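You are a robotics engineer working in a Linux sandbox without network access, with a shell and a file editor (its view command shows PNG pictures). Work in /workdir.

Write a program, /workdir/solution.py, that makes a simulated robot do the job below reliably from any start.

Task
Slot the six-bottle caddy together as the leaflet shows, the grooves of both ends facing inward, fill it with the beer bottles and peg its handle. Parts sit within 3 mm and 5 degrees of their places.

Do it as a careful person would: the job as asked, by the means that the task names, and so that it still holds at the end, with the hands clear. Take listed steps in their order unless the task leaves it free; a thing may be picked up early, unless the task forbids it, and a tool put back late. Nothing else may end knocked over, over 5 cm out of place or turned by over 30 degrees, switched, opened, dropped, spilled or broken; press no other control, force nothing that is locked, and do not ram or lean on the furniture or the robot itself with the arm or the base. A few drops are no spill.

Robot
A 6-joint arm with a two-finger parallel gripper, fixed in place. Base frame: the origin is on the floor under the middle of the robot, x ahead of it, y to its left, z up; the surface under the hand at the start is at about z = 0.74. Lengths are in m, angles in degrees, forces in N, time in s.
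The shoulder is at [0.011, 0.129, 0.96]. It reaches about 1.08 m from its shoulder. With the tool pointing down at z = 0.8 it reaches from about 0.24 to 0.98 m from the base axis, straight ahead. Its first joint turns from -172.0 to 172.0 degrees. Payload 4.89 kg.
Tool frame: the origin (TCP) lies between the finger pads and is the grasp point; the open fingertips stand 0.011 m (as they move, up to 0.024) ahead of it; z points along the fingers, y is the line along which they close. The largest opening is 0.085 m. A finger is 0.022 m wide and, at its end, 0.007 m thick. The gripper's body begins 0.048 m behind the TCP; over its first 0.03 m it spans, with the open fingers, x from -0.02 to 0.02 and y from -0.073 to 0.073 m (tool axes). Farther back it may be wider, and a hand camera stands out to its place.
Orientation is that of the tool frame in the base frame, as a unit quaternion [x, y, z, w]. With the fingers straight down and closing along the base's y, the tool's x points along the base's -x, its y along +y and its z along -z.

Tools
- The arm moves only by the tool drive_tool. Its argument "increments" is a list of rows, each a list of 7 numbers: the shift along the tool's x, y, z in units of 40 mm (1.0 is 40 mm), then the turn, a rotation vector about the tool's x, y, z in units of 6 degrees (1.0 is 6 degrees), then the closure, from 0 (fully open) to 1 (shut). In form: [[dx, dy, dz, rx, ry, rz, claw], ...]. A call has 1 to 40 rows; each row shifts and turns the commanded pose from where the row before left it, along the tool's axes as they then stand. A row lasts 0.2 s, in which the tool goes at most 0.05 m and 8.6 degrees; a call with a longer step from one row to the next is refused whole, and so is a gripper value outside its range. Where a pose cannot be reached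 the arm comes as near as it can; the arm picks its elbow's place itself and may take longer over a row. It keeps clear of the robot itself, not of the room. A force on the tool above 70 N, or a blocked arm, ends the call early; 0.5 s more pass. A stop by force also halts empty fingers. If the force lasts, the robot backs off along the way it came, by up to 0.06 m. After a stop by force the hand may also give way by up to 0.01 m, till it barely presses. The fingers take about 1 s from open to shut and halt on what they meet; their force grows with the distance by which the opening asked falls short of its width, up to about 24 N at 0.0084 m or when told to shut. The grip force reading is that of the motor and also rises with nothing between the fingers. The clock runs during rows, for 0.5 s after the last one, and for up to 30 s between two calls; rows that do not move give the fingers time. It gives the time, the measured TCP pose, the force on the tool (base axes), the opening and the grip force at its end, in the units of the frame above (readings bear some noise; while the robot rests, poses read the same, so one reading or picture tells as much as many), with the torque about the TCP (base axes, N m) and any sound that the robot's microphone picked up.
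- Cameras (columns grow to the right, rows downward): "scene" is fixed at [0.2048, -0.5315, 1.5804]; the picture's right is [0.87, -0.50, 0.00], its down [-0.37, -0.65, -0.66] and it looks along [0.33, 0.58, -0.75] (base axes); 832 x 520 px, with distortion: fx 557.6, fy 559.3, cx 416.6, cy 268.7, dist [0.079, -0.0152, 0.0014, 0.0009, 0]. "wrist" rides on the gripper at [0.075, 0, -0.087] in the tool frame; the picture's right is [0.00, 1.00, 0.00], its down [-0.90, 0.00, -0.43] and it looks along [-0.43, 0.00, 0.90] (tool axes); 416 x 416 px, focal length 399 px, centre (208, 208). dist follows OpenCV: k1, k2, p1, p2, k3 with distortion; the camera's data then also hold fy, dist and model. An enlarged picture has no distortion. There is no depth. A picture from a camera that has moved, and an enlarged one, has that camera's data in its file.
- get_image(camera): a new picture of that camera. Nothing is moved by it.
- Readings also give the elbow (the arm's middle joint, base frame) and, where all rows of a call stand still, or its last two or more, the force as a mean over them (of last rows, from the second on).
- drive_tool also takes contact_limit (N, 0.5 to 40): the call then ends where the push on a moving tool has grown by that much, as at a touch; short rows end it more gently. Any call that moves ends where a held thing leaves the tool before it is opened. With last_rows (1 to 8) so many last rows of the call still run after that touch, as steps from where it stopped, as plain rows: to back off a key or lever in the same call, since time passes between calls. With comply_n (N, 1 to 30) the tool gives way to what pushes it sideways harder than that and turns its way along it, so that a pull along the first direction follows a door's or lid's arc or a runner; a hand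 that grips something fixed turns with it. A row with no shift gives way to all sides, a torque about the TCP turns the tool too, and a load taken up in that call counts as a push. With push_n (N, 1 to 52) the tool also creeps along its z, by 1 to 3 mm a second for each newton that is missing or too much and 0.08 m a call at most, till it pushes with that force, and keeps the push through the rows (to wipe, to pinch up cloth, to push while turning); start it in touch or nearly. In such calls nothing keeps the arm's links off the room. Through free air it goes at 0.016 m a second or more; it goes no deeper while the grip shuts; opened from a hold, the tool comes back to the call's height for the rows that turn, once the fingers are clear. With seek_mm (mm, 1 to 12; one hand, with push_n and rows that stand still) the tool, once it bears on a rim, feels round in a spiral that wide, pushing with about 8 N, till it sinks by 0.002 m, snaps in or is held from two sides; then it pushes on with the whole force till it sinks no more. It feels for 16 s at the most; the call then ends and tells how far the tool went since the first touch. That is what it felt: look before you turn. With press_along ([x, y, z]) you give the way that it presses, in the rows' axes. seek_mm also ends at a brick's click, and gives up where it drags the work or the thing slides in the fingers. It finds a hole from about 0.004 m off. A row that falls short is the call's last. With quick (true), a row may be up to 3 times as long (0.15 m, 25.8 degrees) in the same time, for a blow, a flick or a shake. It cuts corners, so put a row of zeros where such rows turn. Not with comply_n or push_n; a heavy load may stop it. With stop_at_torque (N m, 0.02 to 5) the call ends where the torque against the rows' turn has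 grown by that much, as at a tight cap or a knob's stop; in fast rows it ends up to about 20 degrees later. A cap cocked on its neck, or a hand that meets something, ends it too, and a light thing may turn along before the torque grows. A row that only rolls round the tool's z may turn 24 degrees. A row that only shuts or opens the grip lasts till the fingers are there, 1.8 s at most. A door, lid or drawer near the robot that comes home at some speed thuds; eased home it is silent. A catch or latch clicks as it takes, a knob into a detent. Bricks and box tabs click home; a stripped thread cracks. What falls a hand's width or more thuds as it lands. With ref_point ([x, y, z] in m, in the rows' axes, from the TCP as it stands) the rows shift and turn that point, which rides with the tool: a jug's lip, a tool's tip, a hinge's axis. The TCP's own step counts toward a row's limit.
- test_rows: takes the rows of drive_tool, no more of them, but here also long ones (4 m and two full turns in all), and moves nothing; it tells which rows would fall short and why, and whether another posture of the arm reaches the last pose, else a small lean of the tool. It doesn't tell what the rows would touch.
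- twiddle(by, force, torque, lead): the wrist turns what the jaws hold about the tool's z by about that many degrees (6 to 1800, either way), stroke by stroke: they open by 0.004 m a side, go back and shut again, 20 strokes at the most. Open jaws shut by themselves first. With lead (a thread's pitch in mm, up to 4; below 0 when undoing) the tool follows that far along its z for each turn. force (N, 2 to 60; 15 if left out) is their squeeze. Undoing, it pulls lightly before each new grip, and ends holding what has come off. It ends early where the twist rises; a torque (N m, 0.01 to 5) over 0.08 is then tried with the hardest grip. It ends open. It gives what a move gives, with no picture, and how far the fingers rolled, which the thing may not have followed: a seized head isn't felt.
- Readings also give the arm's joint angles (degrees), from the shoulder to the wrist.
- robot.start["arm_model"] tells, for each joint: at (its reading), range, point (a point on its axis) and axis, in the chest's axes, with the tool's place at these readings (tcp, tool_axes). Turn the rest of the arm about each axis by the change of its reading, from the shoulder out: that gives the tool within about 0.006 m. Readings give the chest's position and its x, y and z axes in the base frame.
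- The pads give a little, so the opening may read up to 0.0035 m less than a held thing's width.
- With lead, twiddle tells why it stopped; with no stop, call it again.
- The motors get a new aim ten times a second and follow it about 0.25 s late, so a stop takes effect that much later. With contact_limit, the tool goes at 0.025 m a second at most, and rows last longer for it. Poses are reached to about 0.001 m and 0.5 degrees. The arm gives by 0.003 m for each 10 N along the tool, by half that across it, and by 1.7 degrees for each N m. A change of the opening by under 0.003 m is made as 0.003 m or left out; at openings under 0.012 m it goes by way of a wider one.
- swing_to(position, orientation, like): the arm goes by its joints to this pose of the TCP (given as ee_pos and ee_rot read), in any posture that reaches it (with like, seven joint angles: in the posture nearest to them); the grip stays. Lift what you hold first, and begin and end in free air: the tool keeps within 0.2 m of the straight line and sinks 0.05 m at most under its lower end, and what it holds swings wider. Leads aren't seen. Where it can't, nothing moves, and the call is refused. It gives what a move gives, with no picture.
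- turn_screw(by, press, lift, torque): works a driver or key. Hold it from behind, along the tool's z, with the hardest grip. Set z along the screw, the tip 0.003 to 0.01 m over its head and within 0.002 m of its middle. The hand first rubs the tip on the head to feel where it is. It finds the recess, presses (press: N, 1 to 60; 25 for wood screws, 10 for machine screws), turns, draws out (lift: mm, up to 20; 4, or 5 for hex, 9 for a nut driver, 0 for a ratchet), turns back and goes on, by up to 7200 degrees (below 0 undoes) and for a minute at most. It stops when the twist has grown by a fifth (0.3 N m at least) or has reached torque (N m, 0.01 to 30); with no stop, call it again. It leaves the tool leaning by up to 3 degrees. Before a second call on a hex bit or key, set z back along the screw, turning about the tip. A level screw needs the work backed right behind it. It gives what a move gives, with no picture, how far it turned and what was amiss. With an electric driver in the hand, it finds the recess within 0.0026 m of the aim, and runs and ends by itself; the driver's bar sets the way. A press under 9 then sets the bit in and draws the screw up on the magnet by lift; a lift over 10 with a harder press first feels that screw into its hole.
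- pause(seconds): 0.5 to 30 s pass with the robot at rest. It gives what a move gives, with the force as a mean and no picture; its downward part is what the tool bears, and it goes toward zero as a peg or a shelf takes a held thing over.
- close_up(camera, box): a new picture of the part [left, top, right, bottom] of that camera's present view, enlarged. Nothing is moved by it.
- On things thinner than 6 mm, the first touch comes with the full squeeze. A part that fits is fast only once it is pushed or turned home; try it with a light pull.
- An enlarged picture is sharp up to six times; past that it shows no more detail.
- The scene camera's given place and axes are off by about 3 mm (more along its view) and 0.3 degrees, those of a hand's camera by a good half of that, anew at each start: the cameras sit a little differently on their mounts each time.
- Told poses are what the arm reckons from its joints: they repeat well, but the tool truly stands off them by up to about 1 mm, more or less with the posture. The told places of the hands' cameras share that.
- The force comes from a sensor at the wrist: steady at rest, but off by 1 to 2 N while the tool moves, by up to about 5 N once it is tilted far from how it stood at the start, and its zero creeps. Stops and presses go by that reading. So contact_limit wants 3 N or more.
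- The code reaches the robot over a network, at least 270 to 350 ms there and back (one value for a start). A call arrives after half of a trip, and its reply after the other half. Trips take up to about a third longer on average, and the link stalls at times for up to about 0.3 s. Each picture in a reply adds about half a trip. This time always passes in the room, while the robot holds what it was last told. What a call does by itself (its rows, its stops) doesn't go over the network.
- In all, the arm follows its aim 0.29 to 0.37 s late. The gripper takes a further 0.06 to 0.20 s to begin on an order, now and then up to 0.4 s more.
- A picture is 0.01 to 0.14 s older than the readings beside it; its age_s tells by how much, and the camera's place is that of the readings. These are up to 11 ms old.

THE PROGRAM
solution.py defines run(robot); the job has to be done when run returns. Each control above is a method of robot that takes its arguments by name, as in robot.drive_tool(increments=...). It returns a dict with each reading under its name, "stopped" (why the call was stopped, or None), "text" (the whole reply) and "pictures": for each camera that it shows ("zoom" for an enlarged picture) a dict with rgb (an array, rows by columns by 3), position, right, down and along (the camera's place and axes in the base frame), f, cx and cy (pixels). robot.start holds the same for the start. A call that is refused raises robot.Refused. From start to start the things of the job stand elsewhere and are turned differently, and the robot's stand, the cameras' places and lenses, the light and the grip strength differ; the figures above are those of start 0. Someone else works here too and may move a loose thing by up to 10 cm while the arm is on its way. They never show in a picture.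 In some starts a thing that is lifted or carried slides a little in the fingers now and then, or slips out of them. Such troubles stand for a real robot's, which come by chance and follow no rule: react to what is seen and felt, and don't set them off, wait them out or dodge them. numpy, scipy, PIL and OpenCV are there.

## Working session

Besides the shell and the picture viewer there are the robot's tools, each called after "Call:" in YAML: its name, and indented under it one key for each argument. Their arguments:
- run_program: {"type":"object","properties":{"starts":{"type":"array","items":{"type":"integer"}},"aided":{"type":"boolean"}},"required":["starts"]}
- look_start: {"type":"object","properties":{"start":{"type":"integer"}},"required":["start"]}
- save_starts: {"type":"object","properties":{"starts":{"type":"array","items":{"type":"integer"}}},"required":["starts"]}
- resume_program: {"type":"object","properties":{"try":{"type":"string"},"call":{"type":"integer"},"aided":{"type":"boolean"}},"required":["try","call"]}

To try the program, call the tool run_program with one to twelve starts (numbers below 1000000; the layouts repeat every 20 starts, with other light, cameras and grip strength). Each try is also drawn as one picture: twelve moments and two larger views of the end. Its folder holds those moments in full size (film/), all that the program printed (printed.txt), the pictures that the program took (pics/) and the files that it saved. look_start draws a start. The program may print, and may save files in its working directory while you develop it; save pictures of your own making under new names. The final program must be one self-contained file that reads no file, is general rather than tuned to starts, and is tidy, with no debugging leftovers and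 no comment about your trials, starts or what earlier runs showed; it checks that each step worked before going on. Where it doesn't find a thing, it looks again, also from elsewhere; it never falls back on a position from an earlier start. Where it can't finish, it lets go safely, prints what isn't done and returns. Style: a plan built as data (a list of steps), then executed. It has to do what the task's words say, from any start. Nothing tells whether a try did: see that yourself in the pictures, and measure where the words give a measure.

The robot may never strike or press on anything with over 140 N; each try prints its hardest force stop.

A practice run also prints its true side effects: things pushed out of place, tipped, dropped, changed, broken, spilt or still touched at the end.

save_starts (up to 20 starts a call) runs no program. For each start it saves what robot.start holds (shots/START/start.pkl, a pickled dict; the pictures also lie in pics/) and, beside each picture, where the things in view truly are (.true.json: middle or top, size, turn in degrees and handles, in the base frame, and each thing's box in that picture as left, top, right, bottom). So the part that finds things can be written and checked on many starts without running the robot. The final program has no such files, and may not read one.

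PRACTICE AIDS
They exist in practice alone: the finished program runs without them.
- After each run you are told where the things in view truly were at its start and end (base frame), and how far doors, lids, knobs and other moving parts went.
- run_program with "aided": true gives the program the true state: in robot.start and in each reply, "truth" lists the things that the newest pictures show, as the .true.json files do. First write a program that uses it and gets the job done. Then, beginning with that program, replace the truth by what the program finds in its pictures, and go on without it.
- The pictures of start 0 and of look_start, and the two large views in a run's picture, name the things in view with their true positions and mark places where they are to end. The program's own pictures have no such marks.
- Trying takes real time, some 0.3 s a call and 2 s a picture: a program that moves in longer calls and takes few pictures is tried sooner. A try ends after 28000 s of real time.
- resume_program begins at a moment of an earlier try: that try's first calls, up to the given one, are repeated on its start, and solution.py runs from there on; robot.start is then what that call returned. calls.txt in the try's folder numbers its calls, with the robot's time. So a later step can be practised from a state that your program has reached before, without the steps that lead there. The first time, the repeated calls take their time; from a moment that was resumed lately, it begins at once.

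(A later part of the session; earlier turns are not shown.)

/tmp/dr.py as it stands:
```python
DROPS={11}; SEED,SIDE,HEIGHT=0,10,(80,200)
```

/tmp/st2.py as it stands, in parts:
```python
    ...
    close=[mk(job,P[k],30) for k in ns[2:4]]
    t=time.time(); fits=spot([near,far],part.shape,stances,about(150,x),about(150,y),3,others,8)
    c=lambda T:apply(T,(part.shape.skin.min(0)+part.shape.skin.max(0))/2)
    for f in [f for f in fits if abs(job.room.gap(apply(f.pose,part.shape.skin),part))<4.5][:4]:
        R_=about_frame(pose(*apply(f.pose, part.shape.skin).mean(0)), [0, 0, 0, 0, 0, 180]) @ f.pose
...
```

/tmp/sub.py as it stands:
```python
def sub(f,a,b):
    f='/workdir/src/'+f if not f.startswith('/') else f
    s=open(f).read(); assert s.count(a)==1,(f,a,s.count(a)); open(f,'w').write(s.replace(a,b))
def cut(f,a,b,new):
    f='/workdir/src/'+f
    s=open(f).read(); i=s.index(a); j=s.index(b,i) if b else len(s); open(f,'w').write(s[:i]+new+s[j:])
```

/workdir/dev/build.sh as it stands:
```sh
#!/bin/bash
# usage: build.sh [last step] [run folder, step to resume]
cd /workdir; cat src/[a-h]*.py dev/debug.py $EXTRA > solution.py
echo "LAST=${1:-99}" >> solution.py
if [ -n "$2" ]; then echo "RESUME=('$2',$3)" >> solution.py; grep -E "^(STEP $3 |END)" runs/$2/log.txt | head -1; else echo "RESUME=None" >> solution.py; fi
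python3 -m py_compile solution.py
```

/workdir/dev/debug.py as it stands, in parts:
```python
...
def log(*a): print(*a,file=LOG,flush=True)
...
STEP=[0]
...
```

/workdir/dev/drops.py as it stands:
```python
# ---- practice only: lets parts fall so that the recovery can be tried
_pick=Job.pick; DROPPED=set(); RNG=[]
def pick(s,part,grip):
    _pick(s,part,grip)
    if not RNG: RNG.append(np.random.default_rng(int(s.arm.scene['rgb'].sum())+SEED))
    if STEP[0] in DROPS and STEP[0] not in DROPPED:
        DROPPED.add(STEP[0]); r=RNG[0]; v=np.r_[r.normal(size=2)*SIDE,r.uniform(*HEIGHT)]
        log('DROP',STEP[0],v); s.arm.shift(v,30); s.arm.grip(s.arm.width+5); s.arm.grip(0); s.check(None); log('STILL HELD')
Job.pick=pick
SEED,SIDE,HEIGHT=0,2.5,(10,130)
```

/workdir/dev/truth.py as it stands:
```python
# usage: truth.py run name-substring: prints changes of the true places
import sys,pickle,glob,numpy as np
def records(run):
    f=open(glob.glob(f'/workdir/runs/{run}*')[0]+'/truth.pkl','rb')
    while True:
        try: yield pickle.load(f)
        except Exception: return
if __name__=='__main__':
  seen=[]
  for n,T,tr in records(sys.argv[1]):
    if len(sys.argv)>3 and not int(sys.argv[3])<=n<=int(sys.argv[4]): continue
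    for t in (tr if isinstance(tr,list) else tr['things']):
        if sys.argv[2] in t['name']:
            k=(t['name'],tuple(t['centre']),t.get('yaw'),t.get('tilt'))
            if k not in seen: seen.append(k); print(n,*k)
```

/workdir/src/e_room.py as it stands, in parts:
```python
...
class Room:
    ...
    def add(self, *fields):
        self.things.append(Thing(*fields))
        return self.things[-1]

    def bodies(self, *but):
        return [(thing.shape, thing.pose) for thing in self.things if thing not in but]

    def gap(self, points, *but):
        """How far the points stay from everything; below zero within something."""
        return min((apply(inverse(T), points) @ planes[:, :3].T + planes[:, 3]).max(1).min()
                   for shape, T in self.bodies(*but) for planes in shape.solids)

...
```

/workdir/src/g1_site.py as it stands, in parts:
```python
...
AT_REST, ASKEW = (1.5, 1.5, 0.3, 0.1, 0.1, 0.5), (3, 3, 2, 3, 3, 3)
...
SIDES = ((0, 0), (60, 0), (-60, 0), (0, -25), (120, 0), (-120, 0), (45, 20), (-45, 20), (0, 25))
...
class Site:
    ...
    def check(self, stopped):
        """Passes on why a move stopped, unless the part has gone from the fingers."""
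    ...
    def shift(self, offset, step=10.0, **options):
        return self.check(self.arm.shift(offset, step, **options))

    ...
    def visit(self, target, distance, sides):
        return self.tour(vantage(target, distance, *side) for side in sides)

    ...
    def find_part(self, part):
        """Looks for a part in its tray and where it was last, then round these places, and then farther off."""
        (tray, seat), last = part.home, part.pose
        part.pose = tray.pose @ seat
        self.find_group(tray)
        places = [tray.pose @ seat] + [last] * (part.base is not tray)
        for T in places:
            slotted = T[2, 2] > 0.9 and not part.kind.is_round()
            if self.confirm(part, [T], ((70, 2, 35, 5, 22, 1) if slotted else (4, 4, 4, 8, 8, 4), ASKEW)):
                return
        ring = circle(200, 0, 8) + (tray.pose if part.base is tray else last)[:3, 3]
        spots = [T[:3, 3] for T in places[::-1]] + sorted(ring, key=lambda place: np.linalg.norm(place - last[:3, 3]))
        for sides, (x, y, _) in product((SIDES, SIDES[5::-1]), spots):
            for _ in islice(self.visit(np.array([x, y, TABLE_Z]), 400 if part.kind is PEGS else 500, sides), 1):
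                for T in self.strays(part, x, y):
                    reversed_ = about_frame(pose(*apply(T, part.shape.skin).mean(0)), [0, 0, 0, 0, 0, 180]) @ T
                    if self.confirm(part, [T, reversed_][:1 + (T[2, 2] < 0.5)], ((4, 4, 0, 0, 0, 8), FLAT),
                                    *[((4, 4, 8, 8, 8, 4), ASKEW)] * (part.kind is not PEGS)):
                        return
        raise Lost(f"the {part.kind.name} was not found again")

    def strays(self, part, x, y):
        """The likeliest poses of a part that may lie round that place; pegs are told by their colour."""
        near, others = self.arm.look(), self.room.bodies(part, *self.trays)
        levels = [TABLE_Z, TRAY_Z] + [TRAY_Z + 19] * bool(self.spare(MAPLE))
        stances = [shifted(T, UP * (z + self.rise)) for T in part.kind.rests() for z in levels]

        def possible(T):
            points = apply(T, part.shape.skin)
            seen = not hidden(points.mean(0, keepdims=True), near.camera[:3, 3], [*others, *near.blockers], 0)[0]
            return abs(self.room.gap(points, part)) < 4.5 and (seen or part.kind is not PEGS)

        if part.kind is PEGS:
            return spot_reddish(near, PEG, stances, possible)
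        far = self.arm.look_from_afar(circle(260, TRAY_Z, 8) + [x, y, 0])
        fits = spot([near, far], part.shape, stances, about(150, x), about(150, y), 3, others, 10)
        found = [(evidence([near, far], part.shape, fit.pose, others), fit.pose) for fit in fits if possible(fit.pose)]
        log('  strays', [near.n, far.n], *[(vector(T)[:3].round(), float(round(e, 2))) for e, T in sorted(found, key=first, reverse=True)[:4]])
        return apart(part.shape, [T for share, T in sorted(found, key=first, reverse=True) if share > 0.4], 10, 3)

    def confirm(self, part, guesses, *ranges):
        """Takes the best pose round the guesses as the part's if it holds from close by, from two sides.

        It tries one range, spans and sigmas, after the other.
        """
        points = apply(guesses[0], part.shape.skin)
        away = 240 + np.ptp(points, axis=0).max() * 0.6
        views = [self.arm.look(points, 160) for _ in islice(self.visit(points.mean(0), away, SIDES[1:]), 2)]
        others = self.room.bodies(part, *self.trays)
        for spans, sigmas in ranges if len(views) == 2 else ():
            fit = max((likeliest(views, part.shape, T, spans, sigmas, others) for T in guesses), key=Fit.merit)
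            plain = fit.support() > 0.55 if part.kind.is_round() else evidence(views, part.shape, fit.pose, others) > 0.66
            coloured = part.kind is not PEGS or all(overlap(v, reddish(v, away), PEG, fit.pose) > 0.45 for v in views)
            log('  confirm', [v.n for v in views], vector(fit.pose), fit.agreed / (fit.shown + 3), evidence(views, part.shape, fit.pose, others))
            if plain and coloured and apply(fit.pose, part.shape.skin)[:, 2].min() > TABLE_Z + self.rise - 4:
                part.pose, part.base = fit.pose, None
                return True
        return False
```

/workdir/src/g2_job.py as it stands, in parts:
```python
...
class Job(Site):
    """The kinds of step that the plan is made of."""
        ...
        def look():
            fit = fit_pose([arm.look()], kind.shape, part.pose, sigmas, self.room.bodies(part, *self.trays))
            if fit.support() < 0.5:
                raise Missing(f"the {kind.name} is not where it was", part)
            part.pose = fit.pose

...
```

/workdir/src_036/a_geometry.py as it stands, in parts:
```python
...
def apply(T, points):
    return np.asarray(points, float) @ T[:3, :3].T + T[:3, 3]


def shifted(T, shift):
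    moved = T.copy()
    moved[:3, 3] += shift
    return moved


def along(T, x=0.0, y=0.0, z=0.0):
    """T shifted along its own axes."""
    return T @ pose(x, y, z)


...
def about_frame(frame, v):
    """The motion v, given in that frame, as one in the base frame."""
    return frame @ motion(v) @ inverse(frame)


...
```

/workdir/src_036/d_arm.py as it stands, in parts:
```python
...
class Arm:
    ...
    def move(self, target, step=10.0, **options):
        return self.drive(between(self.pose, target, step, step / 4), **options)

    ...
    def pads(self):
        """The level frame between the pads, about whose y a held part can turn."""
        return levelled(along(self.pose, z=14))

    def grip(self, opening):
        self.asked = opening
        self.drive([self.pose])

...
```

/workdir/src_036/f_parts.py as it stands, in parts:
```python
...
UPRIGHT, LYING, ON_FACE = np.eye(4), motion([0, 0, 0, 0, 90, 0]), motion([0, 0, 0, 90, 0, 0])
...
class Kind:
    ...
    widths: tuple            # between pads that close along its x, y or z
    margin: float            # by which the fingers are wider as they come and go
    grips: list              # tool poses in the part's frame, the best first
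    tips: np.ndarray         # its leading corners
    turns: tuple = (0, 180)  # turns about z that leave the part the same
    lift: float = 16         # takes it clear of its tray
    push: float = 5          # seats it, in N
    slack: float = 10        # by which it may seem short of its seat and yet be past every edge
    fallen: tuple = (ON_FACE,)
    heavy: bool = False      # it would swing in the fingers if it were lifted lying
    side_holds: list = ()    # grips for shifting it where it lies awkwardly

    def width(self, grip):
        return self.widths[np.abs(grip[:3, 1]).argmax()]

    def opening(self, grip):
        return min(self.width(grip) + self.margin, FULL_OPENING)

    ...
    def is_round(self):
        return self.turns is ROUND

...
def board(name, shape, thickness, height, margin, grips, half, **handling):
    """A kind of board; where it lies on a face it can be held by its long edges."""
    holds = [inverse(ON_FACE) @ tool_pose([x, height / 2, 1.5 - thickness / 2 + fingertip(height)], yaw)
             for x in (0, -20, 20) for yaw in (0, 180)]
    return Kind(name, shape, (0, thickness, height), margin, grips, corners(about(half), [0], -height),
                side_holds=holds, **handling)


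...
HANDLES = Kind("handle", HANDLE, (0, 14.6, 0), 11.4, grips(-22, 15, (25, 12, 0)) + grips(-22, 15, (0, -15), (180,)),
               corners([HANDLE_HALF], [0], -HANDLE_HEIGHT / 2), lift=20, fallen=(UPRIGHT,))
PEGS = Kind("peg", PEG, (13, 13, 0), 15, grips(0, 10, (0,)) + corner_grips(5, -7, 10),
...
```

```bash
cd /workdir; R=$(ls -d runs/* | tail -1); grep -A200 "^DROP" $R/log.txt | grep -v "  fit" | cut -c1-200 | head -70
```

```text
DROP 11 [  1.72  -3.26 162.55]
   d413 t822 r6 [553.6 336.1 999.1] F [-0.5  0.9  0.4] M [ 0.01 -0.06  0.03] w8.8    
   d414 t823 r1 [553.8 336.  998.8] F [-0.3  1.1  0.7] M [ 0.05 -0.06  0.04] w14.0    
   d415 t824 r1 [553.8 336.  998.8] F [-0.7  1.3  0.8] M [ 0.05 -0.05  0.03] w0.0    
TROUBLE 415 Missing('the short divider slipped out of the fingers')
   d418 t827 r1 [553.8 336.  998.8] F [-0.3  1.2  0.7] M [ 0.05 -0.05  0.03] w30.0    
   d419 t833 r26 [ 572.8  438.6 1169.4] F [-0.5  0.9  0.9] M [-0.01 -0.01  0.01] w30.0    
   d422 t840 r18 [548.1 389.8 994.3] F [-0.4  1.   1. ] M [0.   0.01 0.01] w30.0    
   d424 t846 r26 [548.8 417.7 993.5] F [-0.3  0.3  1. ] M [ 0.   -0.02  0.03] w30.0    
  confirm [423, 425] [556.07 368.6  802.63  -2.05   4.36  88.4 ] [0.9  0.78] 0.8244992830965778
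  choose [556.07 368.6  802.63] grip [1] roll -74
   d426 t849 r1 [548.7 417.7 993.6] F [-0.4  0.5  1. ] M [ 0.   -0.01  0.03] w18.0    
   d427 t858 r39 [555.  322.2 855.3] F [-0.9  1.5  1.4] M [ 0.03 -0.04  0.04] w18.0    
   d429 t862 r10 [553.4 340.  813.2] F [-0.1  1.2  1.5] M [ 0.02 -0.04  0.03] w18.0 {'contact_limit': 6}   
   d431 t864 r1 [553.4 340.  813.3] F [0.4 1.2 1.8] M [ 0.06 -0.14 -0.01] w8.8    
   d432 t865 r4 [553.3 341.5 828.8] F [-0.7  1.7  1.3] M [ 0.   -0.05  0.03] w8.8    
   d434 t873 r29 [ 674.1  137.7 1048.8] F [-0.6  0.2  0.5] M [ 0.01 -0.02  0.06] w8.8    
  SLID 435 show [  0.25 -14.92   0.48]
   d437 t879 r16 [676.2 153.2 915.2] F [-1.5 -0.2  0.4] M [ 0.   -0.    0.04] w8.8    
   d440 t882 r6 [676.7 153.7 903.6] F [-1.2 -0.2  0.5] M [ 0.01 -0.03  0.05] w8.8    
  align 440 [-0.18  0.9   0.61 -0.18  0.89  0.31]
   d441 t884 r2 [676.7 154.  895.2] F [-1.5  0.  -0.2] M [0.01 0.01 0.04] w8.8    
   d442 t885 r2 [676.7 153.9 888.9] F [-0.8  0.1 -0.4] M [0.01 0.02 0.05] w8.8    
  feel [] level 84.0 left 74.8 miss [-0.17  1.09 74.91 -0.18  1.08 74.61] felt [0. 0. 0. 0. 0. 0.]
   d443 t888 r10 [676.9 153.3 849.1] F [-1.4  0.1 -0.2] M [0.   0.   0.04] w8.8 {'contact_limit': 4.0}   
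  advance 35.0 -> 35.0
   d446 t892 r4 [677.3 152.1 849.6] F [-1.2  0.1 -0.1] M [0.   0.   0.04] w8.8    
  align 446 [0.3  0.03 0.52 0.3  0.07 0.13]
   d447 t893 r2 [677.1 152.3 841.2] F [-1.4  0.8  0. ] M [ 0.   -0.05  0.06] w8.8    
   d448 t894 r2 [677.  152.2 835.8] F [-1.8  0.   0.7] M [-0.01 -0.07  0.03] w8.8    
  feel [] level 30.0 left 21.5 miss [-0.07  0.17 21.74 -0.07  0.32 21.26] felt [0. 0. 0. 0. 0. 0.]
   d449 t896 r12 [677.1 152.3 835.7] F [-1.1  0.3  1.4] M [ 0.05 -0.19  0.06] w8.8 {'contact_limit': 5} stopped in row 3: the force on the tool changed by as much a {'stopped in row 3': "the force on 
TROUBLE 449 Trouble('the short divider caught on its way')
   d452 t903 r27 [675.6 152.6 915.4] F [-1.3  0.4  0.1] M [-0.01  0.    0.03] w8.8    
   d453 t907 r15 [ 677.6  143.1 1037.4] F [-1.1  0.3  0. ] M [ 0.01 -0.02  0.07] w8.8    
  SLID 454 show [0.61 3.26 2.8 ]
   d456 t913 r16 [675.4 153.7 918.5] F [-1.3 -0.1  0.1] M [0.01 0.01 0.05] w8.8    
   d459 t917 r6 [675.5 152.1 905.8] F [-1.1  0.4  0.1] M [ 0.   -0.01  0.05] w8.8    
  align 459 [-0.37 -0.31 -0.1  -0.38 -0.24 -0.43]
   d460 t918 r2 [675.5 152.3 898.3] F [-0.9  0.3 -0.3] M [ 0.01 -0.02  0.03] w8.8    
   d461 t920 r2 [675.8 152.2 892.1] F [-0.6  0.2 -0.3] M [-0.03 -0.    0.03] w8.8    
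  feel [] level 84.0 left 75.0 miss [-0.08 -0.22 75.2  -0.08 -0.16 74.87] felt [0. 0. 0. 0. 0. 0.]
   d462 t923 r11 [676.  152.6 852. ] F [-1.2 -0.2  0.2] M [ 0.01 -0.01  0.05] w8.8 {'contact_limit': 4.0}   
  advance 35.0 -> 34.9
   d465 t926 r4 [674.7 150.5 852.3] F [1.  0.6 0.3] M [ 0.14 -0.3   0.1 ] w8.8    
   d467 t928 r4 [674.7 151.3 851.5] F [1.1 0.6 1.1] M [ 0.06 -0.4   0.06] w8.8    
   d468 t930 r4 [674.7 151.2 851.8] F [0.5 0.2 0.1] M [ 0.05 -0.26  0.04] w8.8    
   d469 t932 r4 [674.7 150.6 851.7] F [1.1 0.  0.7] M [ 0.08 -0.38  0.05] w8.8    
   d470 t933 r4 [674.7 151.  851.9] F [1.2 0.6 0.6] M [ 0.09 -0.39  0.06] w8.8    
  align 470 [ 0.25  0.28 -0.16  0.25 -0.16  0.07]
   d471 t935 r2 [674.3 151.  845.5] F [ 1.3 -0.4  3.7] M [ 0.01 -0.61  0.06] w8.8    
  feel [1] level 30.0 left 28.6 miss [-0.04  0.23 28.41 -0.04 -0.06 28.8 ] felt [0. 0. 0. 0. 0. 0.]
   d472 t936 r3 [674.2 151.1 850.4] F [-1.2 -0.1 -0.4] M [-0.   -0.    0.01] w8.8    
   d475 t940 r4 [673.7 150.4 852.8] F [1.8 1.1 0.8] M [ 0.12 -0.49  0.07] w8.8    
   d476 t941 r4 [672.7 150.9 851.8] F [2.2 0.6 0.8] M [ 0.05 -0.55  0.05] w8.8    
  align 476 [-0.29  0.39 -0.45 -0.29  0.15 -0.05]
   d477 t942 r2 [672.7 150.9 845. ] F [ 1.1 -0.5  3. ] M [-0.12 -0.6   0.03] w8.8    
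   d478 t944 r2 [672.5 150.9 838. ] F [0.6 1.9 1.2] M [ 0.26 -0.49  0.2 ] w8.8    
  feel [] level 30.0 left 20.9 miss [-0.6   0.44 20.78 -0.6   0.4  21.02] felt [-0.48 -0.29  0.    0.    0.   -0.07]
   d479 t945 r12 [673.2 150.9 834.7] F [0.9 0.5 1.1] M [ 0.07 -0.52  0.09] w8.8 {'contact_limit': 5} stopped in row 3: the force on the tool changed by as much a {'stopped in row 3': "the force on the
   d480 t947 r11 [673.  150.9 834.4] F [0.8 0.4 0.8] M [ 0.02 -0.47  0.06] w8.8 {'contact_limit': 5} stopped in row 3: the force on the tool changed by as much a {'stopped in row 3': "the force on the
TROUBLE 480 Trouble('the short divider caught on its way')
   d483 t954 r28 [673.7 150.6 917.3] F [-1.2 -0.4 -0.4] M [ 0.01 -0.01  0.01] w8.8    
   d484 t958 r15 [ 675.3  142.4 1039.9] F [-0.8  0.2  0.5] M [-0.   -0.03  0.05] w8.8    
   d487 t964 r15 [672.1 152.2 917.8] F [-1.6  0.1 -0.2] M [0.   0.   0.05] w8.8    
   d490 t968 r6 [673.3 151.8 906.4] F [-1.2  0.4  0.1] M [-0.01 -0.02  0.04] w8.8    
  align 490 [ 0.03 -0.63  0.57  0.03 -0.55  0.32]
   d491 t969 r2 [672.5 152.5 898. ] F [-1.  -0.1  0.2] M [-0.   -0.01  0.05] w8.8    
   d492 t970 r2 [672.6 152.6 891.8] F [-0.9 -0.3 -0.1] M [ 0.   -0.01  0.04] w8.8    
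  feel [] level 84.0 left 74.8 miss [-0.63  0.18 74.97 -0.64  0.27 74.72] felt [0. 0. 0. 0. 0. 0.]
```

```bash
cd /workdir; python3 dev/truth.py 039 "short div" 415 440; python3 dev/show.py 039_start94 423 425 428 430 435 436 2>&1 | tail -1; grep -A400 "^DROP" runs/039*/log.txt | grep -E "fit \[4(2|3)" | cut -c1-200
```

```text
416 short divider (0.702, 0.085, 0.788) -178.0 0
416 short divider (0.553, 0.36, 0.786) -91.0 5
433 short divider (0.553, 0.361, 0.801) -91.0 5
435 short divider (0.695, 0.146, 1.023) -158.0 0
438 short divider (0.699, 0.154, 0.889) -179.0 0
  fit [420, 421] sup [0.19 0.97] [155 200] 0.1s
  fit [420, 421] sup [0.55 0.83] [154 197] 0.1s
  fit [420, 421] sup [0.54 0.6 ] [155 197] 0.1s
  fit [420, 421] sup [0.42 0.52] [156 197] 0.1s
  fit [428] [ 1.42  1.72 -0.    0.    0.    0.79] sup [0.56] [177] 0.0s
  fit [430] [ 0.02  0.12 -0.03  0.    0.   -0.31] sup [0.71] [234] 0.0s
  fit [435, 436] [ 3.12 -0.12  0.74 -0.   -0.02  0.08] [-0.04 -0.25  0.05  0.02  0.12  0.08] sup [0.81 0.85 0.74 0.17] [ 408 1010  166  122] 0.2s
  fit [435, 436] [ 0.16 -0.09  0.64 -0.01 -0.02 -0.05] [-0.16  0.01 -0.08  0.02  0.04 -0.  ] sup [0.81 0.87 0.96 0.5 ] [ 407 1021  142  120] 0.3s
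  fit [438, 439] [-0.51  0.3   0.45  0.   -0.02  0.07] [ 0.11  0.07  0.03  0.02 -0.01  0.07] sup [0.81 0.9  0.96 0.54] [509 664 142  85] 0.3s
```

View /workdir/view/p.png

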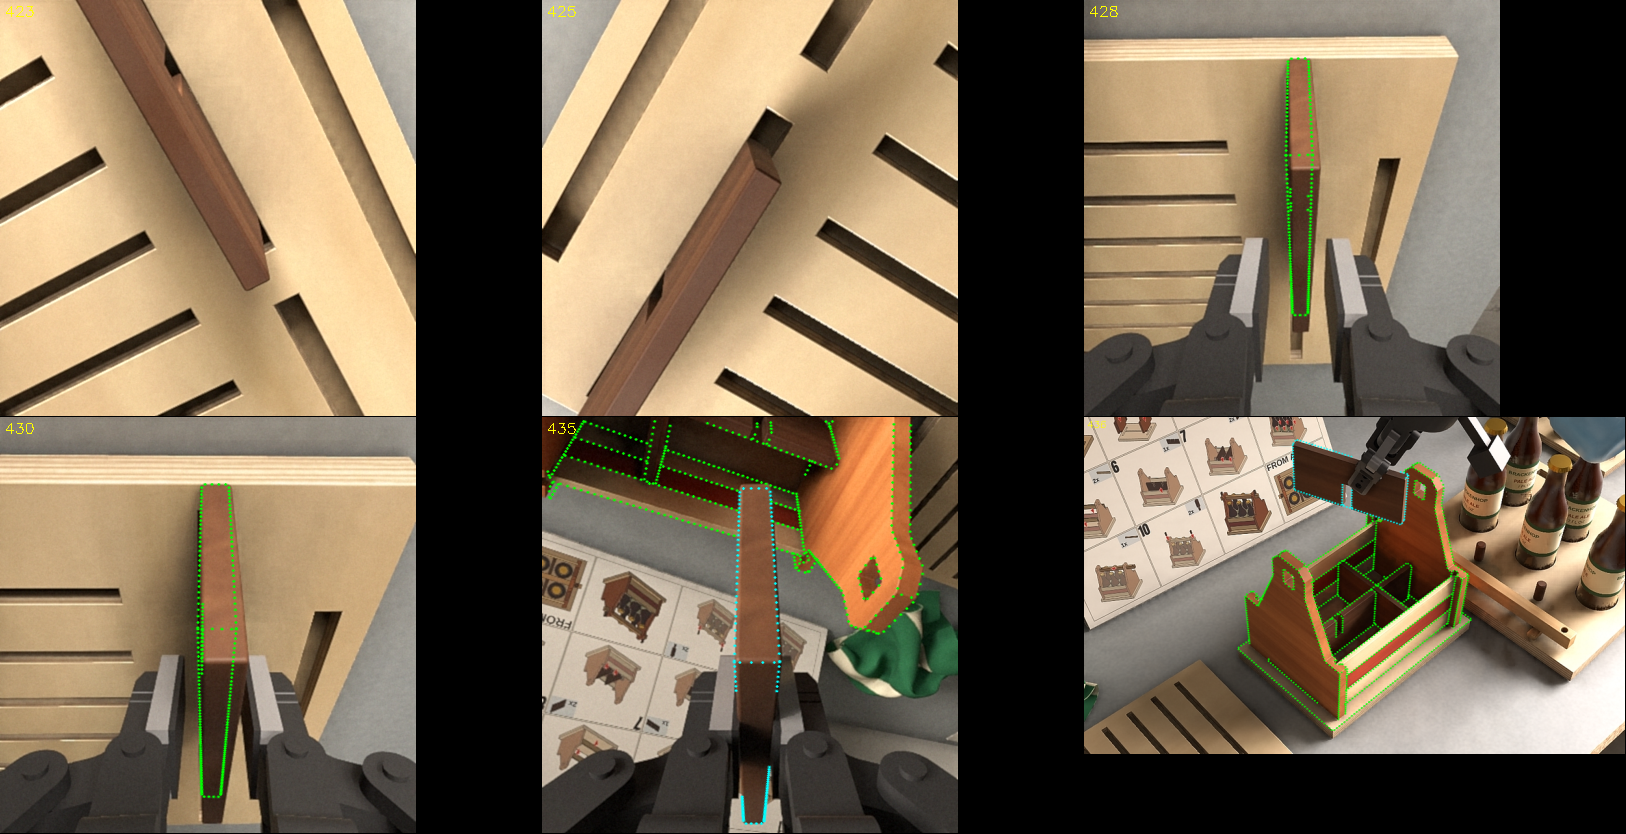

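```bash
cd /workdir; cat > /tmp/e1.py <<'EOF'
exec(open('/tmp/sub.py').read())
sub('g1_site.py','''            slotted = T[2, 2] > 0.9 and not part.kind.is_round()
            if self.confirm(part, [T], ((70, 2, 35, 5, 22, 1) if slotted else (4, 4, 4, 8, 8, 4), ASKEW)):
                return
''','''            if T[2, 2] > 0.9 and not part.kind.is_round():
                guesses = [along(T, x, 0, 8) for x in (0, -25, 25, -50, 50)]
                found = self.confirm(part, guesses, ((14, 2, 10, 6, 10, 1), ASKEW))
            else:
                found = self.confirm(part, [T], ((4, 4, 4, 8, 8, 4), ASKEW))
            if found:
                return
''')
sub('g1_site.py','''        points = apply(guesses[0], part.shape.skin)
        away = 240 + np.ptp(points, axis=0).max() * 0.6
        views = [self.arm.look(points, 160) for _ in islice(self.visit(points.mean(0), away, SIDES[1:]), 2)]
        others = self.room.bodies(part, *self.trays)
        for spans, sigmas in ranges if len(views) == 2 else ():
''','''        points = np.concatenate([apply(T, part.shape.skin) for T in guesses])
        away, middle = 240 + np.ptp(part.shape.skin, axis=0).max() * 0.6, points.mean(0)
        stops = islice(self.visit(middle, away, SIDES[1:]), 2 if part.kind.is_round() else 3)
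        views = [self.arm.look(middle + 1.1 * (points - middle), 160) for _ in stops]
        others = self.room.bodies(part, *self.trays)
        for spans, sigmas in ranges if len(views) > 1 else ():
''')
sub('g1_site.py','from close by, from two sides.','from close by, from several sides.')
EOF
python3 /tmp/e1.py; echo "DROPS={11}; SEED,SIDE,HEIGHT=1,25,(80,200)" > /tmp/dr.py; EXTRA="dev/drops.py /tmp/dr.py" dev/build.sh 12 035_start94 11; cat > dev/tail.sh <<'EOF'
#!/bin/bash
# usage: tail.sh [run] [lines]: the log from the first drop on, without fits
cd /workdir; R=${1:+$(ls -d runs/$1*|head -1)}; R=${R:-$(ls -d runs/* | tail -1)}
grep -A2000 -m1 "^DROP" $R/log.txt | grep -vE "^  (fit|align|advance)" | sed -E 's/ M \[[^]]*\]//; s/\{.stopped in.*//; s/ +/ /g' | cut -c1-170 | head -${2:-60}
EOF
chmod +x dev/tail.sh
```

```text
STEP 11 short divider call 404 real 795 cpu 56
```

Call:
resume_program:
  try: "035_start94"
  call: 404
  aided: true

```text
start 94: the program ran to its end; ended at 1744 s after 264 calls; force stops 0; side effects: none; picture: runs/040_start94/film.png
truly, at the start (base frame, m): caddy floor middle [0.701, 0.119, 0.749], turned -89.0 degrees; caddy end middle [0.711, 0.556, 0.854], turned -92.0 degrees; handle peg middle [0.585, -0.098, 0.766], turned 92.0 degrees; caddy end middle [0.701, -0.298, 0.854], turned 92.0 degrees; handle peg middle [0.685, -0.095, 0.766], turned 92.0 degrees; maple slat middle [0.691, 0.472, 0.765], turned -2.0 degrees; maple slat middle [0.688, 0.37, 0.765], turned -2.0 degrees; red slat middle [0.692, 0.506, 0.765], turned -2.0 degrees; red slat middle [0.689, 0.404, 0.765], turned -2.0 degrees; maple slat middle [0.687, 0.336, 0.765], turned -2.0 degrees; maple slat middle [0.69, 0.438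, 0.765], turned -2.0 degrees; long divider middle [0.511, 0.443, 0.784], turned -92.0 degrees; short divider middle [0.557, 0.515, 0.781], turned -92.0 degrees; short divider middle [0.553, 0.369, 0.781], turned -92.0 degrees; small beer bottle middle [0.537, -0.16, 0.837], turned -148.0 degrees; small beer bottle middle [0.637, -0.156, 0.837], turned -123.0 degrees
truly, at the end (base frame, m): caddy floor middle [0.701, 0.119, 0.749], turned -88.0 degrees; caddy end middle [0.698, 0.221, 0.852], turned -88.0 degrees; handle peg middle [0.585, -0.098, 0.766], turned 92.0 degrees; caddy end middle [0.704, 0.017, 0.852], turned 92.0 degrees; handle peg middle [0.685, -0.095, 0.766], turned 92.0 degrees; maple slat middle [0.767, 0.12, 0.772], turned -88.0 degrees; maple slat middle [0.767, 0.121, 0.828], turned -88.0 degrees; red slat middle [0.767, 0.12, 0.8], turned -88.0 degrees; red slat middle [0.635, 0.117, 0.8], turned -89.0 degrees; maple slat middle [0.635, 0.117, 0.828], turned -88.0 degrees; maple slat middle [0.636, 0.118, 0.772], turned -88.0 degrees; long divider middle [0.701, 0.118, 0.785], turned 92.0 degrees; short divider middle [0.702, 0.085, 0.788], turned -178.0 degrees; short divider middle [0.54, 0.359, 0.79], turned -93.0 degrees; small beer bottle middle [0.537, -0.16, 0.837], turned -148.0 degrees; small beer bottle middle [0.637, -0.156, 0.837], turned -123.0 degrees
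11 415 the short divider slipped out of the fingers
gave up 11 the short divider was not found again
```

```bash
cd /workdir; dev/tail.sh
```

```text
DROP 11 [-13.47 -11.08 133.72]
 d413 t822 r5 [538.7 328. 970.2] F [-0.5 1.3 1.5] w0.0 stopped in row 5: the held thing left the tool; the commande {'heard': 'thud', 'stopped in row 5': 'the held thing 
 d414 t823 r1 [538.8 328.1 970.1] F [-0.4 1. 1.5] w6.0 
 d415 t824 r1 [538.8 328.1 970.1] F [-0.8 1.2 1.4] w0.0 
TROUBLE 415 Missing('the short divider slipped out of the fingers')
 d418 t827 r1 [538.8 328.1 970.1] F [-0.7 1.2 1.4] w30.0 
 d419 t833 r27 [ 572.6 439.4 1169.3] F [-0.2 0.9 0.8] w30.0 
 d422 t840 r18 [ 548.4 389.4 1002.3] F [-0.2 0.9 1.5] w30.0 
 d424 t846 r26 [ 548. 417.5 1001.7] F [-0.1 0.3 1.2] w30.0 
 d426 t852 r18 [631.7 404.2 988.4] F [-0.1 0.9 0.5] w30.0 
 confirm [423, 425, 427] [558.37 394.42 808.97 -1.1 -10.27 88.96] [0.64 0.62 0.47] 0.4475494931802636
 d428 t860 r19 [ 532.9 343.9 1152.5] F [-0.8 0.5 0.9] w30.0 
 d430 t866 r23 [ 531. 372.9 1151.9] F [-0.4 0.3 1.4] w30.0 
 d432 t870 r15 [ 614.6 358.3 1138.5] F [-0.5 0.9 1. ] w30.0 
 confirm [429, 431, 433] [538.37 380.64 978.88 -8.12 -1.39 88.18] [0.7 0.39 0.65] 0.4210988903101885
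 d434 t877 r9 [ 468.6 358.9 1130.5] F [-0.2 0.4 0.9] w30.0 
 strays [435, 436] (array([649., 502., 765.]), 0.44) (array([648., 434., 765.]), 0.39) (array([646., 342., 765.]), 0.39) (array([648., 402., 765.]), 0.38)
 d437 t884 r19 [640.5 458. 976.1] F [-1. 0.7 1.1] w30.0 
 d439 t890 r26 [639.2 487.3 975.1] F [-0.5 0.1 1.8] w30.0 
 d441 t899 r36 [656. 458.4 976.4] F [-0.4 0.7 1. ] w30.0 
 confirm [438, 440, 442] [652.09 502.24 764.06 1.84 126.44 126.44] [0.68 0.56 0.71] 0.16653593388677335
 confirm [438, 440, 442] [650.11 443.47 756.57 93.88 -1.52 -1.26] [0.74 0.69 0.72] 0.16547324381513046
 d443 t910 r29 [ 485.6 403.3 1128.9] F [0. 0.5 1. ] w30.0 
 strays [444, 445] (array([625., 343., 765.]), 0.49) (array([648., 409., 765.]), 0.45) (array([647., 436., 765.]), 0.43) (array([644., 402., 765.]), 0.41)
 d446 t918 r20 [616.4 357.2 975.4] F [-1.1 0.4 1.2] w30.0 
 d448 t925 r26 [616.9 384.5 975. ] F [-0.5 0.7 1.4] w30.0 
 d450 t930 r19 [699.5 370.3 962.1] F [0. 0.9 1.6] w30.0 
 confirm [447, 449, 451] [621.95 403.1 764.81 1.89 126.41 126.41] [0.64 0.72 0.38] 0.3258858965259724
 confirm [447, 449, 451] [619.68 342.67 757.74 90.62 -1.33 -1.47] [0.67 0.69 0.66] 0.4092616506202041
 d452 t939 r16 [640.6 422.6 976. ] F [-0.9 0.5 0.5] w30.0 
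 d454 t945 r26 [639.3 450. 975.6] F [-0.5 1.1 1.2] w30.0 
 d456 t954 r36 [656.5 422.7 975. ] F [-0.6 0.6 1.3] w30.0 
 confirm [453, 455, 457] [649.42 409.74 764.94 89.99 -1.27 -1.27] [0.68 0.66 0.66] 0.16634746993312965
 confirm [453, 455, 457] [649.28 409.5 756.97 93.39 -1.45 -1.28] [0.73 0.7 0.76] 0.18731502823202925
 d458 t963 r15 [637.1 391.8 975.8] F [-0.7 1.2 1.5] w30.0 
 d460 t969 r26 [637.2 421.3 975.3] F [-0.8 0.8 1.5] w30.0 
 d462 t978 r36 [653. 391.7 975.5] F [-0.3 1. 1.7] w30.0 
 confirm [459, 461, 463] [648.33 375.56 765.37 89.99 -1.34 -1.34] [0.62 0.56 0.56] 0.16473605895960286
 confirm [459, 461, 463] [649.95 435.61 760.27 1.8 122.04 130.51] [0.72 0.71 0.72] 0.16602937761751727
 d464 t990 r29 [ 609.9 499.9 1129.5] F [-0.5 1.4 1. ] w30.0 
 strays [465, 466] (array([739., 502., 765.]), 0.48) (array([738., 442., 765.]), 0.46) (array([648., 471., 765.]), 0.39) (array([737., 409., 765.]), 0.39)
 d467 t997 r19 [729.6 457.9 975.3] F [-0.7 1.1 1.3] w30.0 
 d469 t1004 r26 [729.1 487.3 975.5] F [-0.7 0.6 1.2] w30.0 
 d471 t1013 r36 [746.8 458.1 975.6] F [-0.9 1.4 1.6] w30.0 
 confirm [468, 470, 472] [741.42 501.06 765.57 1.93 126.4 126.4 ] [0.65 0.75 0.53] 0.29814264835236043
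 confirm [468, 470, 472] [742.52 442.06 759.79 87.09 -1.4 -1.36] [0.75 0.66 0.77] 0.40125776166060373
 d473 t1022 r16 [729.2 455.9 975.9] F [-1. 1. 0.7] w30.0 
 d475 t1028 r26 [729.4 484.3 975.2] F [-0.8 1.1 0.9] w30.0 
 d477 t1037 r36 [746.5 455. 975.8] F [-0.6 0.9 1.2] w30.0 
 confirm [474, 476, 478] [739.77 440.97 765.6 89.99 -1.35 -1.35] [0.68 0.74 0.51] 0.3106247835045418
 confirm [474, 476, 478] [742.28 442.02 759.95 86.95 -1.36 -1.33] [0.76 0.68 0.75] 0.4206896798836218
 d479 t1049 r32 [ 328.6 215.5 1129.8] F [-0.4 0.7 1. ] w30.0 
 strays [480, 481] (array([494., 361., 765.]), 0.44) (array([477., 362., 765.]), 0.39) (array([505., 358., 765.]), 0.27) (array([398., 366., 745.]), 0.2)
 d482 t1056 r19 [513.8 343.7 975. ] F [-0.5 0.5 1.5] w30.0 
 d484 t1063 r26 [513.3 373.2 975.1] F [-0.4 1.3 1.4] w30.0 
 d486 t1068 r19 [597.1 359.1 962.6] F [0. 1.6 1.5] w30.0 
 confirm [483, 485, 487] [551.37 359.3 764.93 70.05 68.08 68.08] [0.61 0.57 0.39] 0.23759756409887212
 confirm [483, 485, 487] [551.59 359.06 758.79 69.4 67.27 68.59] [0.57 0.77 0.59] 0.4066377502647973
 d488 t1077 r12 [ 669.5 359.1 1129.5] F [-0.4 0.9 0.9] w30.0 
 strays [489, 490] (array([737., 373., 765.]), 0.52) (array([738., 406., 765.]), 0.5) (array([739., 440., 765.]), 0.49) (array([741., 500., 765.]), 0.47)
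```

```bash
cd /workdir; cat > /tmp/e1.py <<'EOF'
exec(open('/tmp/sub.py').read())
cut('g1_site.py','''        for T in places:
            if T[2, 2] > 0.9''','''        ring = circle''','''        for T in (T for T in places if self.room.gap(apply(T, part.shape.skin), part) < 20):
            slotted = T[2, 2] > 0.9 and not part.kind.is_round()
            guesses = [along(T, x, 0, 8) for x in (0, -25, 25, -50, 50)] if slotted else [T]
            if self.confirm(part, guesses, ((14, 2, 10, 6, 10, 1) if slotted else (4, 4, 4, 8, 8, 4), ASKEW)):
                return
''')
sub('g1_site.py','if share > 0.4], 10, 3)','if share > 0.47], 10, 2)')
sub('f_parts.py','''                side_holds=holds, **handling)''','''                fallen=(ON_FACE, UPRIGHT), side_holds=holds, **handling)''')
sub('f_parts.py','''    fallen: tuple = (ON_FACE,)
''','''    fallen: tuple = (UPRIGHT,)
''')
sub('f_parts.py',''', lift=20, fallen=(UPRIGHT,))''',''', lift=20)''')
EOF
python3 /tmp/e1.py;  sed -i 's/for f in \[f for f in fits if/for f in [f for f in fits if/; s/others,8)$/others,10)/' /tmp/st2.py; python3 /tmp/st2.py 040_start94:415:435,436,423,425  040_start94:415:444,445,423,425 036_start83:241
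```

```text
040_start94:415:435,436,423,425 short divider []
   [541. 358. 791.] 0.64 0.61/96 0.23/5 0.80/68  -> 0.94 0.97/166 1.00/9 0.97/61
   [644. 372. 765.] 0.60 0.81/82 0.47/9 0.44/58  -> 0.69 0.73/121 0.17/14 0.41/91
   [668. 337. 791.] 0.45 0.32/86 0.50/6 0.57/72  -> 0.48 0.29/70 0.46/10 0.62/55
   [648. 337. 791.] 0.34 0.35/86 0.17/6 0.47/62  -> 0.41 0.53/95 0.63/10 0.47/53
040_start94:415:444,445,423,425 short divider []
   [541. 359. 791.] 0.64 0.66/94 0.80/5 0.95/68  -> 0.95 0.97/166 1.00/9 0.97/61
   [651. 403. 791.] 0.41 0.46/88 0.19/6 0.38/70  -> 0.31 0.26/166 0.38/13 0.26/116
   [679. 436. 791.] 0.41 0.42/86 0.35/6 0.33/62  -> 0.57 0.75/100 0.52/10 0.34/96
   [680. 403. 791.] 0.38 0.44/86 0.21/6 0.49/72  -> 0.47 0.53/144 0.39/8 0.20/74
036_start83:241 maple slat [([0.679, 0.401, 0.763], -4.0, 90)]
   [678. 401. 763.] 0.97 1.00/158 0.86/7 0.95/20  -> 0.76 0.69/324 0.67/6 1.00/41
   [678. 401. 763.] 0.96 1.00/156 0.67/6 0.95/20  -> 0.76 0.70/324 0.67/6 1.00/41
   [670. 340. 782.] 0.93 1.00/159 0.81/6 0.43/21  -> 0.62 0.59/284 0.00/0 0.22/9
   [670. 340. 782.] 0.89 1.00/161 0.81/6 0.43/21  -> 0.63 0.59/284 0.00/0 0.22/9
```

```bash
cd /workdir; sed -i 's/fit.pose, others) > 0.66/fit.pose, others) > 0.63/' src/g1_site.py; rm -rf runs/039* runs/037*; cat > dev/drops.py <<'EOF'
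# ---- practice only: lets parts fall so that the recovery can be tried
_pick=Job.pick; DROPPED=set(); RNG=[]
def pick(s,part,grip):
    _pick(s,part,grip)
    if not RNG: RNG.append(np.random.default_rng(int(s.arm.scene['rgb'].sum())+SEED))
    if STEP[0] in DROPS and STEP[0] not in DROPPED:
        DROPPED.add(STEP[0]); r=RNG[0]; v=np.r_[r.normal(size=2)*SIDE,r.uniform(*HEIGHT)]
        log('DROP',STEP[0],v); s.shift(v*[0,0,1],30)
        s.check(s.arm.move(about_frame(s.arm.pads(),[0,0,0,TILT*r.choice([-1,1]),0,0])@shifted(s.arm.pose,v*[1,1,0]),20))
        s.arm.grip(s.arm.width+5); s.arm.grip(0); s.check(None); log('STILL HELD')
Job.pick=pick
SEED,SIDE,HEIGHT,TILT=0,2.5,(10,130),0
EOF
echo "DROPS={11}; SEED,SIDE,HEIGHT,TILT=2,5,(60,100),12" > /tmp/dr.py; EXTRA="dev/drops.py /tmp/dr.py" dev/build.sh 12 035_start94 11
```

```text
STEP 11 short divider call 404 real 795 cpu 56
```

Call:
resume_program:
  try: "035_start94"
  call: 404
  aided: true

```text
start 94: the program ran to its end; ended at 955 s after 70 calls; force stops 0; side effects: none; picture: runs/041_start94/film.png
truly, at the start (base frame, m): caddy floor middle [0.701, 0.119, 0.749], turned -89.0 degrees; caddy end middle [0.711, 0.556, 0.854], turned -92.0 degrees; handle peg middle [0.585, -0.098, 0.766], turned 92.0 degrees; caddy end middle [0.701, -0.298, 0.854], turned 92.0 degrees; handle peg middle [0.685, -0.095, 0.766], turned 92.0 degrees; maple slat middle [0.691, 0.472, 0.765], turned -2.0 degrees; maple slat middle [0.688, 0.37, 0.765], turned -2.0 degrees; red slat middle [0.692, 0.506, 0.765], turned -2.0 degrees; red slat middle [0.689, 0.404, 0.765], turned -2.0 degrees; maple slat middle [0.687, 0.336, 0.765], turned -2.0 degrees; maple slat middle [0.69, 0.438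, 0.765], turned -2.0 degrees; long divider middle [0.511, 0.443, 0.784], turned -92.0 degrees; short divider middle [0.557, 0.515, 0.781], turned -92.0 degrees; short divider middle [0.553, 0.369, 0.781], turned -92.0 degrees; small beer bottle middle [0.537, -0.16, 0.837], turned -148.0 degrees; small beer bottle middle [0.637, -0.156, 0.837], turned -123.0 degrees
truly, at the end (base frame, m): caddy floor middle [0.701, 0.119, 0.749], turned -88.0 degrees; caddy end middle [0.698, 0.221, 0.852], turned -88.0 degrees; handle peg middle [0.585, -0.098, 0.766], turned 92.0 degrees; caddy end middle [0.704, 0.017, 0.852], turned 92.0 degrees; handle peg middle [0.685, -0.095, 0.766], turned 92.0 degrees; maple slat middle [0.767, 0.12, 0.772], turned -88.0 degrees; maple slat middle [0.767, 0.121, 0.828], turned -88.0 degrees; red slat middle [0.767, 0.12, 0.8], turned -88.0 degrees; red slat middle [0.635, 0.117, 0.8], turned -89.0 degrees; maple slat middle [0.635, 0.117, 0.828], turned -88.0 degrees; maple slat middle [0.636, 0.118, 0.772], turned -88.0 degrees; long divider middle [0.701, 0.119, 0.785], turned 92.0 degrees; short divider middle [0.702, 0.085, 0.788], turned -178.0 degrees; short divider middle [0.699, 0.153, 0.788], turned -178.0 degrees; small beer bottle middle [0.537, -0.16, 0.837], turned -148.0 degrees; small beer bottle middle [0.637, -0.156, 0.837], turned -123.0 degrees
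11 416 the short divider slipped out of the fingers
done
```

```bash
cd /workdir; dev/tail.sh
```

```text
DROP 11 [ 5.86 1.91 77. ]
 d413 t821 r3 [552.1 339.4 913.5] F [-0.4 1.2 0.9] w8.8 
 d414 t823 r3 [555.9 341. 914.1] F [-1.7 1.4 1. ] w8.8 
 d415 t825 r1 [555.9 341.1 914. ] F [-1.7 1.5 1.3] w14.0 
 d416 t826 r1 [555.9 341.1 914. ] F [-1.5 1.5 1.1] w0.0 
TROUBLE 416 Missing('the short divider slipped out of the fingers')
 d419 t829 r1 [555.9 341.1 914. ] F [-1.6 1.4 1.2] w30.0 
 d420 t836 r29 [ 572.5 438.9 1169.6] F [-0.4 0.5 0.9] w30.0 
 d423 t842 r18 [ 549.6 389.1 1002.7] F [-0.9 0.8 1.2] w30.0 
 d425 t849 r25 [ 548.4 418. 1001.5] F [-0.8 0.7 1.5] w30.0 
 d427 t854 r18 [631.7 403.5 988.8] F [-0.5 1.3 1.9] w30.0 
 confirm [424, 426, 428] [559.7 367.5 808.34 -4.37 -2.91 88.22] [0.66 0.76 0.59] 0.5729433337031905
 d429 t862 r14 [ 488.7 370.4 1129.5] F [-0.4 0.6 0.6] w30.0 
 strays [430, 431] (array([568., 349., 821.]), 0.64) (array([667., 368., 821.]), 0.45) (array([680., 336., 821.]), 0.35) (array([665., 436., 821.]), 0.31)
 d432 t871 r18 [ 559.8 334.8 1002.8] F [-0.1 0.7 1.1] w30.0 
 d434 t877 r24 [ 559. 362. 1003.1] F [-0.7 0.9 1.6] w30.0 
 d436 t882 r18 [642.8 347.7 989.6] F [-1. 0.7 1.3] w30.0 
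 confirm [433, 435, 437] [567.88 350.66 821.03 0. 0. 84.75] [0.95 0.96 0.98] 0.9424575822693961
 choose [567.88 350.66 821.03] grip [1] roll -74
 d438 t885 r1 [642.8 347.8 989.8] F [-0.9 1.3 0.9] w18.0 
 d439 t891 r27 [562.3 301.5 870.7] F [-1. 1.2 1.2] w18.0 
 d441 t895 r10 [563.6 319.6 829.3] F [-0.5 1.3 1.1] w18.0 {'contact_limit': 6} 
 d443 t897 r1 [563.5 319.4 829.3] F [-1. 1.2 1.5] w9.2 
 d444 t898 r4 [563.8 319.4 845.4] F [-0.7 2. 0.6] w8.8 
 d446 t905 r23 [ 671.6 139.3 1049.6] F [-1. 0.5 0.3] w8.8 
 rehold 447 show [ 0. -0.07 0.03]
 d449 t910 r14 [669.6 151.9 928.9] F [-0.6 0.3 0.1] w8.8 
 d452 t914 r6 [669. 152.6 916.1] F [-1.3 0.1 0.1] w8.8 
 d453 t916 r2 [668.8 152.7 907.9] F [-0.8 0.3 0.1] w8.8 
 d454 t917 r2 [668.9 152.7 902.2] F [-0.5 0. 0. ] w8.8 
 feel [] level 84.0 left 74.9 miss [-0.21 0.46 74.71 -0.21 0.85 75.04] felt [0. 0. 0. 0. 0. 0.]
 d455 t920 r10 [669.1 152.6 862.2] F [-1.1 0.4 0.4] w8.8 {'contact_limit': 4.0} 
 d458 t923 r4 [668.8 152.1 863.1] F [-1.2 0.3 0.1] w8.8 
 d459 t925 r4 [668.6 150.6 862.5] F [-1.3 0.3 0.1] w8.8 
 d460 t927 r4 [669.5 151.4 862.8] F [-1. 0.2 0. ] w8.8 
 d461 t928 r4 [669. 150.9 862.7] F [-1.1 -0.1 0. ] w8.8 
 d462 t930 r4 [668.9 150.9 862.3] F [-0.5 -0.2 0.1] w8.8 
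 d463 t932 r4 [668.9 151.1 863.2] F [-1. 0.7 -0.4] w8.8 
 d464 t933 r2 [669. 151.1 854.6] F [-0.9 0.4 -0.3] w8.8 
 d465 t934 r2 [668.5 151.6 848.4] F [-0.9 0. -0.4] w8.8 
 feel [] level 30.0 left 20.8 miss [-0.53 0.03 20.68 -0.54 0.53 20.91] felt [0. 0. 0. 0. 0. 0.]
 d466 t938 r12 [668.7 151.8 827.2] F [-1.4 0.5 1.2] w8.8 {'contact_limit': 5} stopped in row 11: the force on the tool changed by as much 
 d467 t939 r1 [668.7 151.8 827.1] F [-1.2 0.5 0.6] w18.0 
 d468 t941 r6 [649. 150.9 868. ] F [-1.3 0.3 0.4] w18.0 
 placed [-0.85 0.86 -0.05 0. 0.01 0.2 ] floor [700.35 118.67 760.35 0.05 -0. 91.38]
END call 470 real 121 cpu 14
 d471 t944 r1 [649. 150.9 867.9] F [-1.2 0.2 0.1] w18.0 
 d472 t947 r9 [630.2 150. 908.1] F [-0.8 0.6 -0.1] w18.0 {'contact_limit': 10} 
 d473 t954 r32 [ 379.8 -250.9 1148.8] F [-0.3 0.8 0.7] w18.0 
```

```bash
cd /workdir; rm -rf runs/040* runs/041*; echo "DROPS={11}; SEED,SIDE,HEIGHT,TILT=2,5,(60,100),35" > /tmp/dr.py; EXTRA="dev/drops.py /tmp/dr.py" dev/build.sh 12 035_start94 11
```

```text
STEP 11 short divider call 404 real 795 cpu 56
```

Call:
resume_program:
  try: "035_start94"
  call: 404
  aided: true

```text
start 94: the program ran to its end; ended at 919 s after 54 calls; force stops 0; side effects: none; picture: runs/042_start94/film.png
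truly, at the start (base frame, m): caddy floor middle [0.701, 0.119, 0.749], turned -89.0 degrees; caddy end middle [0.711, 0.556, 0.854], turned -92.0 degrees; handle peg middle [0.585, -0.098, 0.766], turned 92.0 degrees; caddy end middle [0.701, -0.298, 0.854], turned 92.0 degrees; handle peg middle [0.685, -0.095, 0.766], turned 92.0 degrees; maple slat middle [0.691, 0.472, 0.765], turned -2.0 degrees; maple slat middle [0.688, 0.37, 0.765], turned -2.0 degrees; red slat middle [0.692, 0.506, 0.765], turned -2.0 degrees; red slat middle [0.689, 0.404, 0.765], turned -2.0 degrees; maple slat middle [0.687, 0.336, 0.765], turned -2.0 degrees; maple slat middle [0.69, 0.438, 0.765], turned -2.0 degrees; long divider middle [0.511, 0.443, 0.784], turned -92.0 degrees; short divider middle [0.557, 0.515, 0.781], turned -92.0 degrees; short divider middle [0.553, 0.369, 0.781], turned -92.0 degrees; small beer bottle middle [0.537, -0.16, 0.837], turned -148.0 degrees; small beer bottle middle [0.637, -0.156, 0.837], turned -123.0 degrees
truly, at the end (base frame, m): caddy floor middle [0.701, 0.119, 0.749], turned -88.0 degrees; caddy end middle [0.698, 0.221, 0.852], turned -88.0 degrees; handle peg middle [0.585, -0.098, 0.766], turned 92.0 degrees; caddy end middle [0.704, 0.017, 0.852], turned 92.0 degrees; handle peg middle [0.685, -0.095, 0.766], turned 92.0 degrees; maple slat middle [0.767, 0.12, 0.772], turned -88.0 degrees; maple slat middle [0.767, 0.121, 0.828], turned -88.0 degrees; red slat middle [0.767, 0.12, 0.8], turned -88.0 degrees; red slat middle [0.635, 0.117, 0.8], turned -89.0 degrees; maple slat middle [0.635, 0.117, 0.828], turned -88.0 degrees; maple slat middle [0.636, 0.118, 0.772], turned -88.0 degrees; long divider middle [0.701, 0.119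, 0.785], turned 92.0 degrees; short divider middle [0.702, 0.085, 0.788], turned -178.0 degrees; short divider middle [0.7, 0.152, 0.788], turned -178.0 degrees; small beer bottle middle [0.537, -0.16, 0.837], turned -148.0 degrees; small beer bottle middle [0.637, -0.156, 0.837], turned -123.0 degrees
11 413 the short divider slipped out of the fingers
done
```

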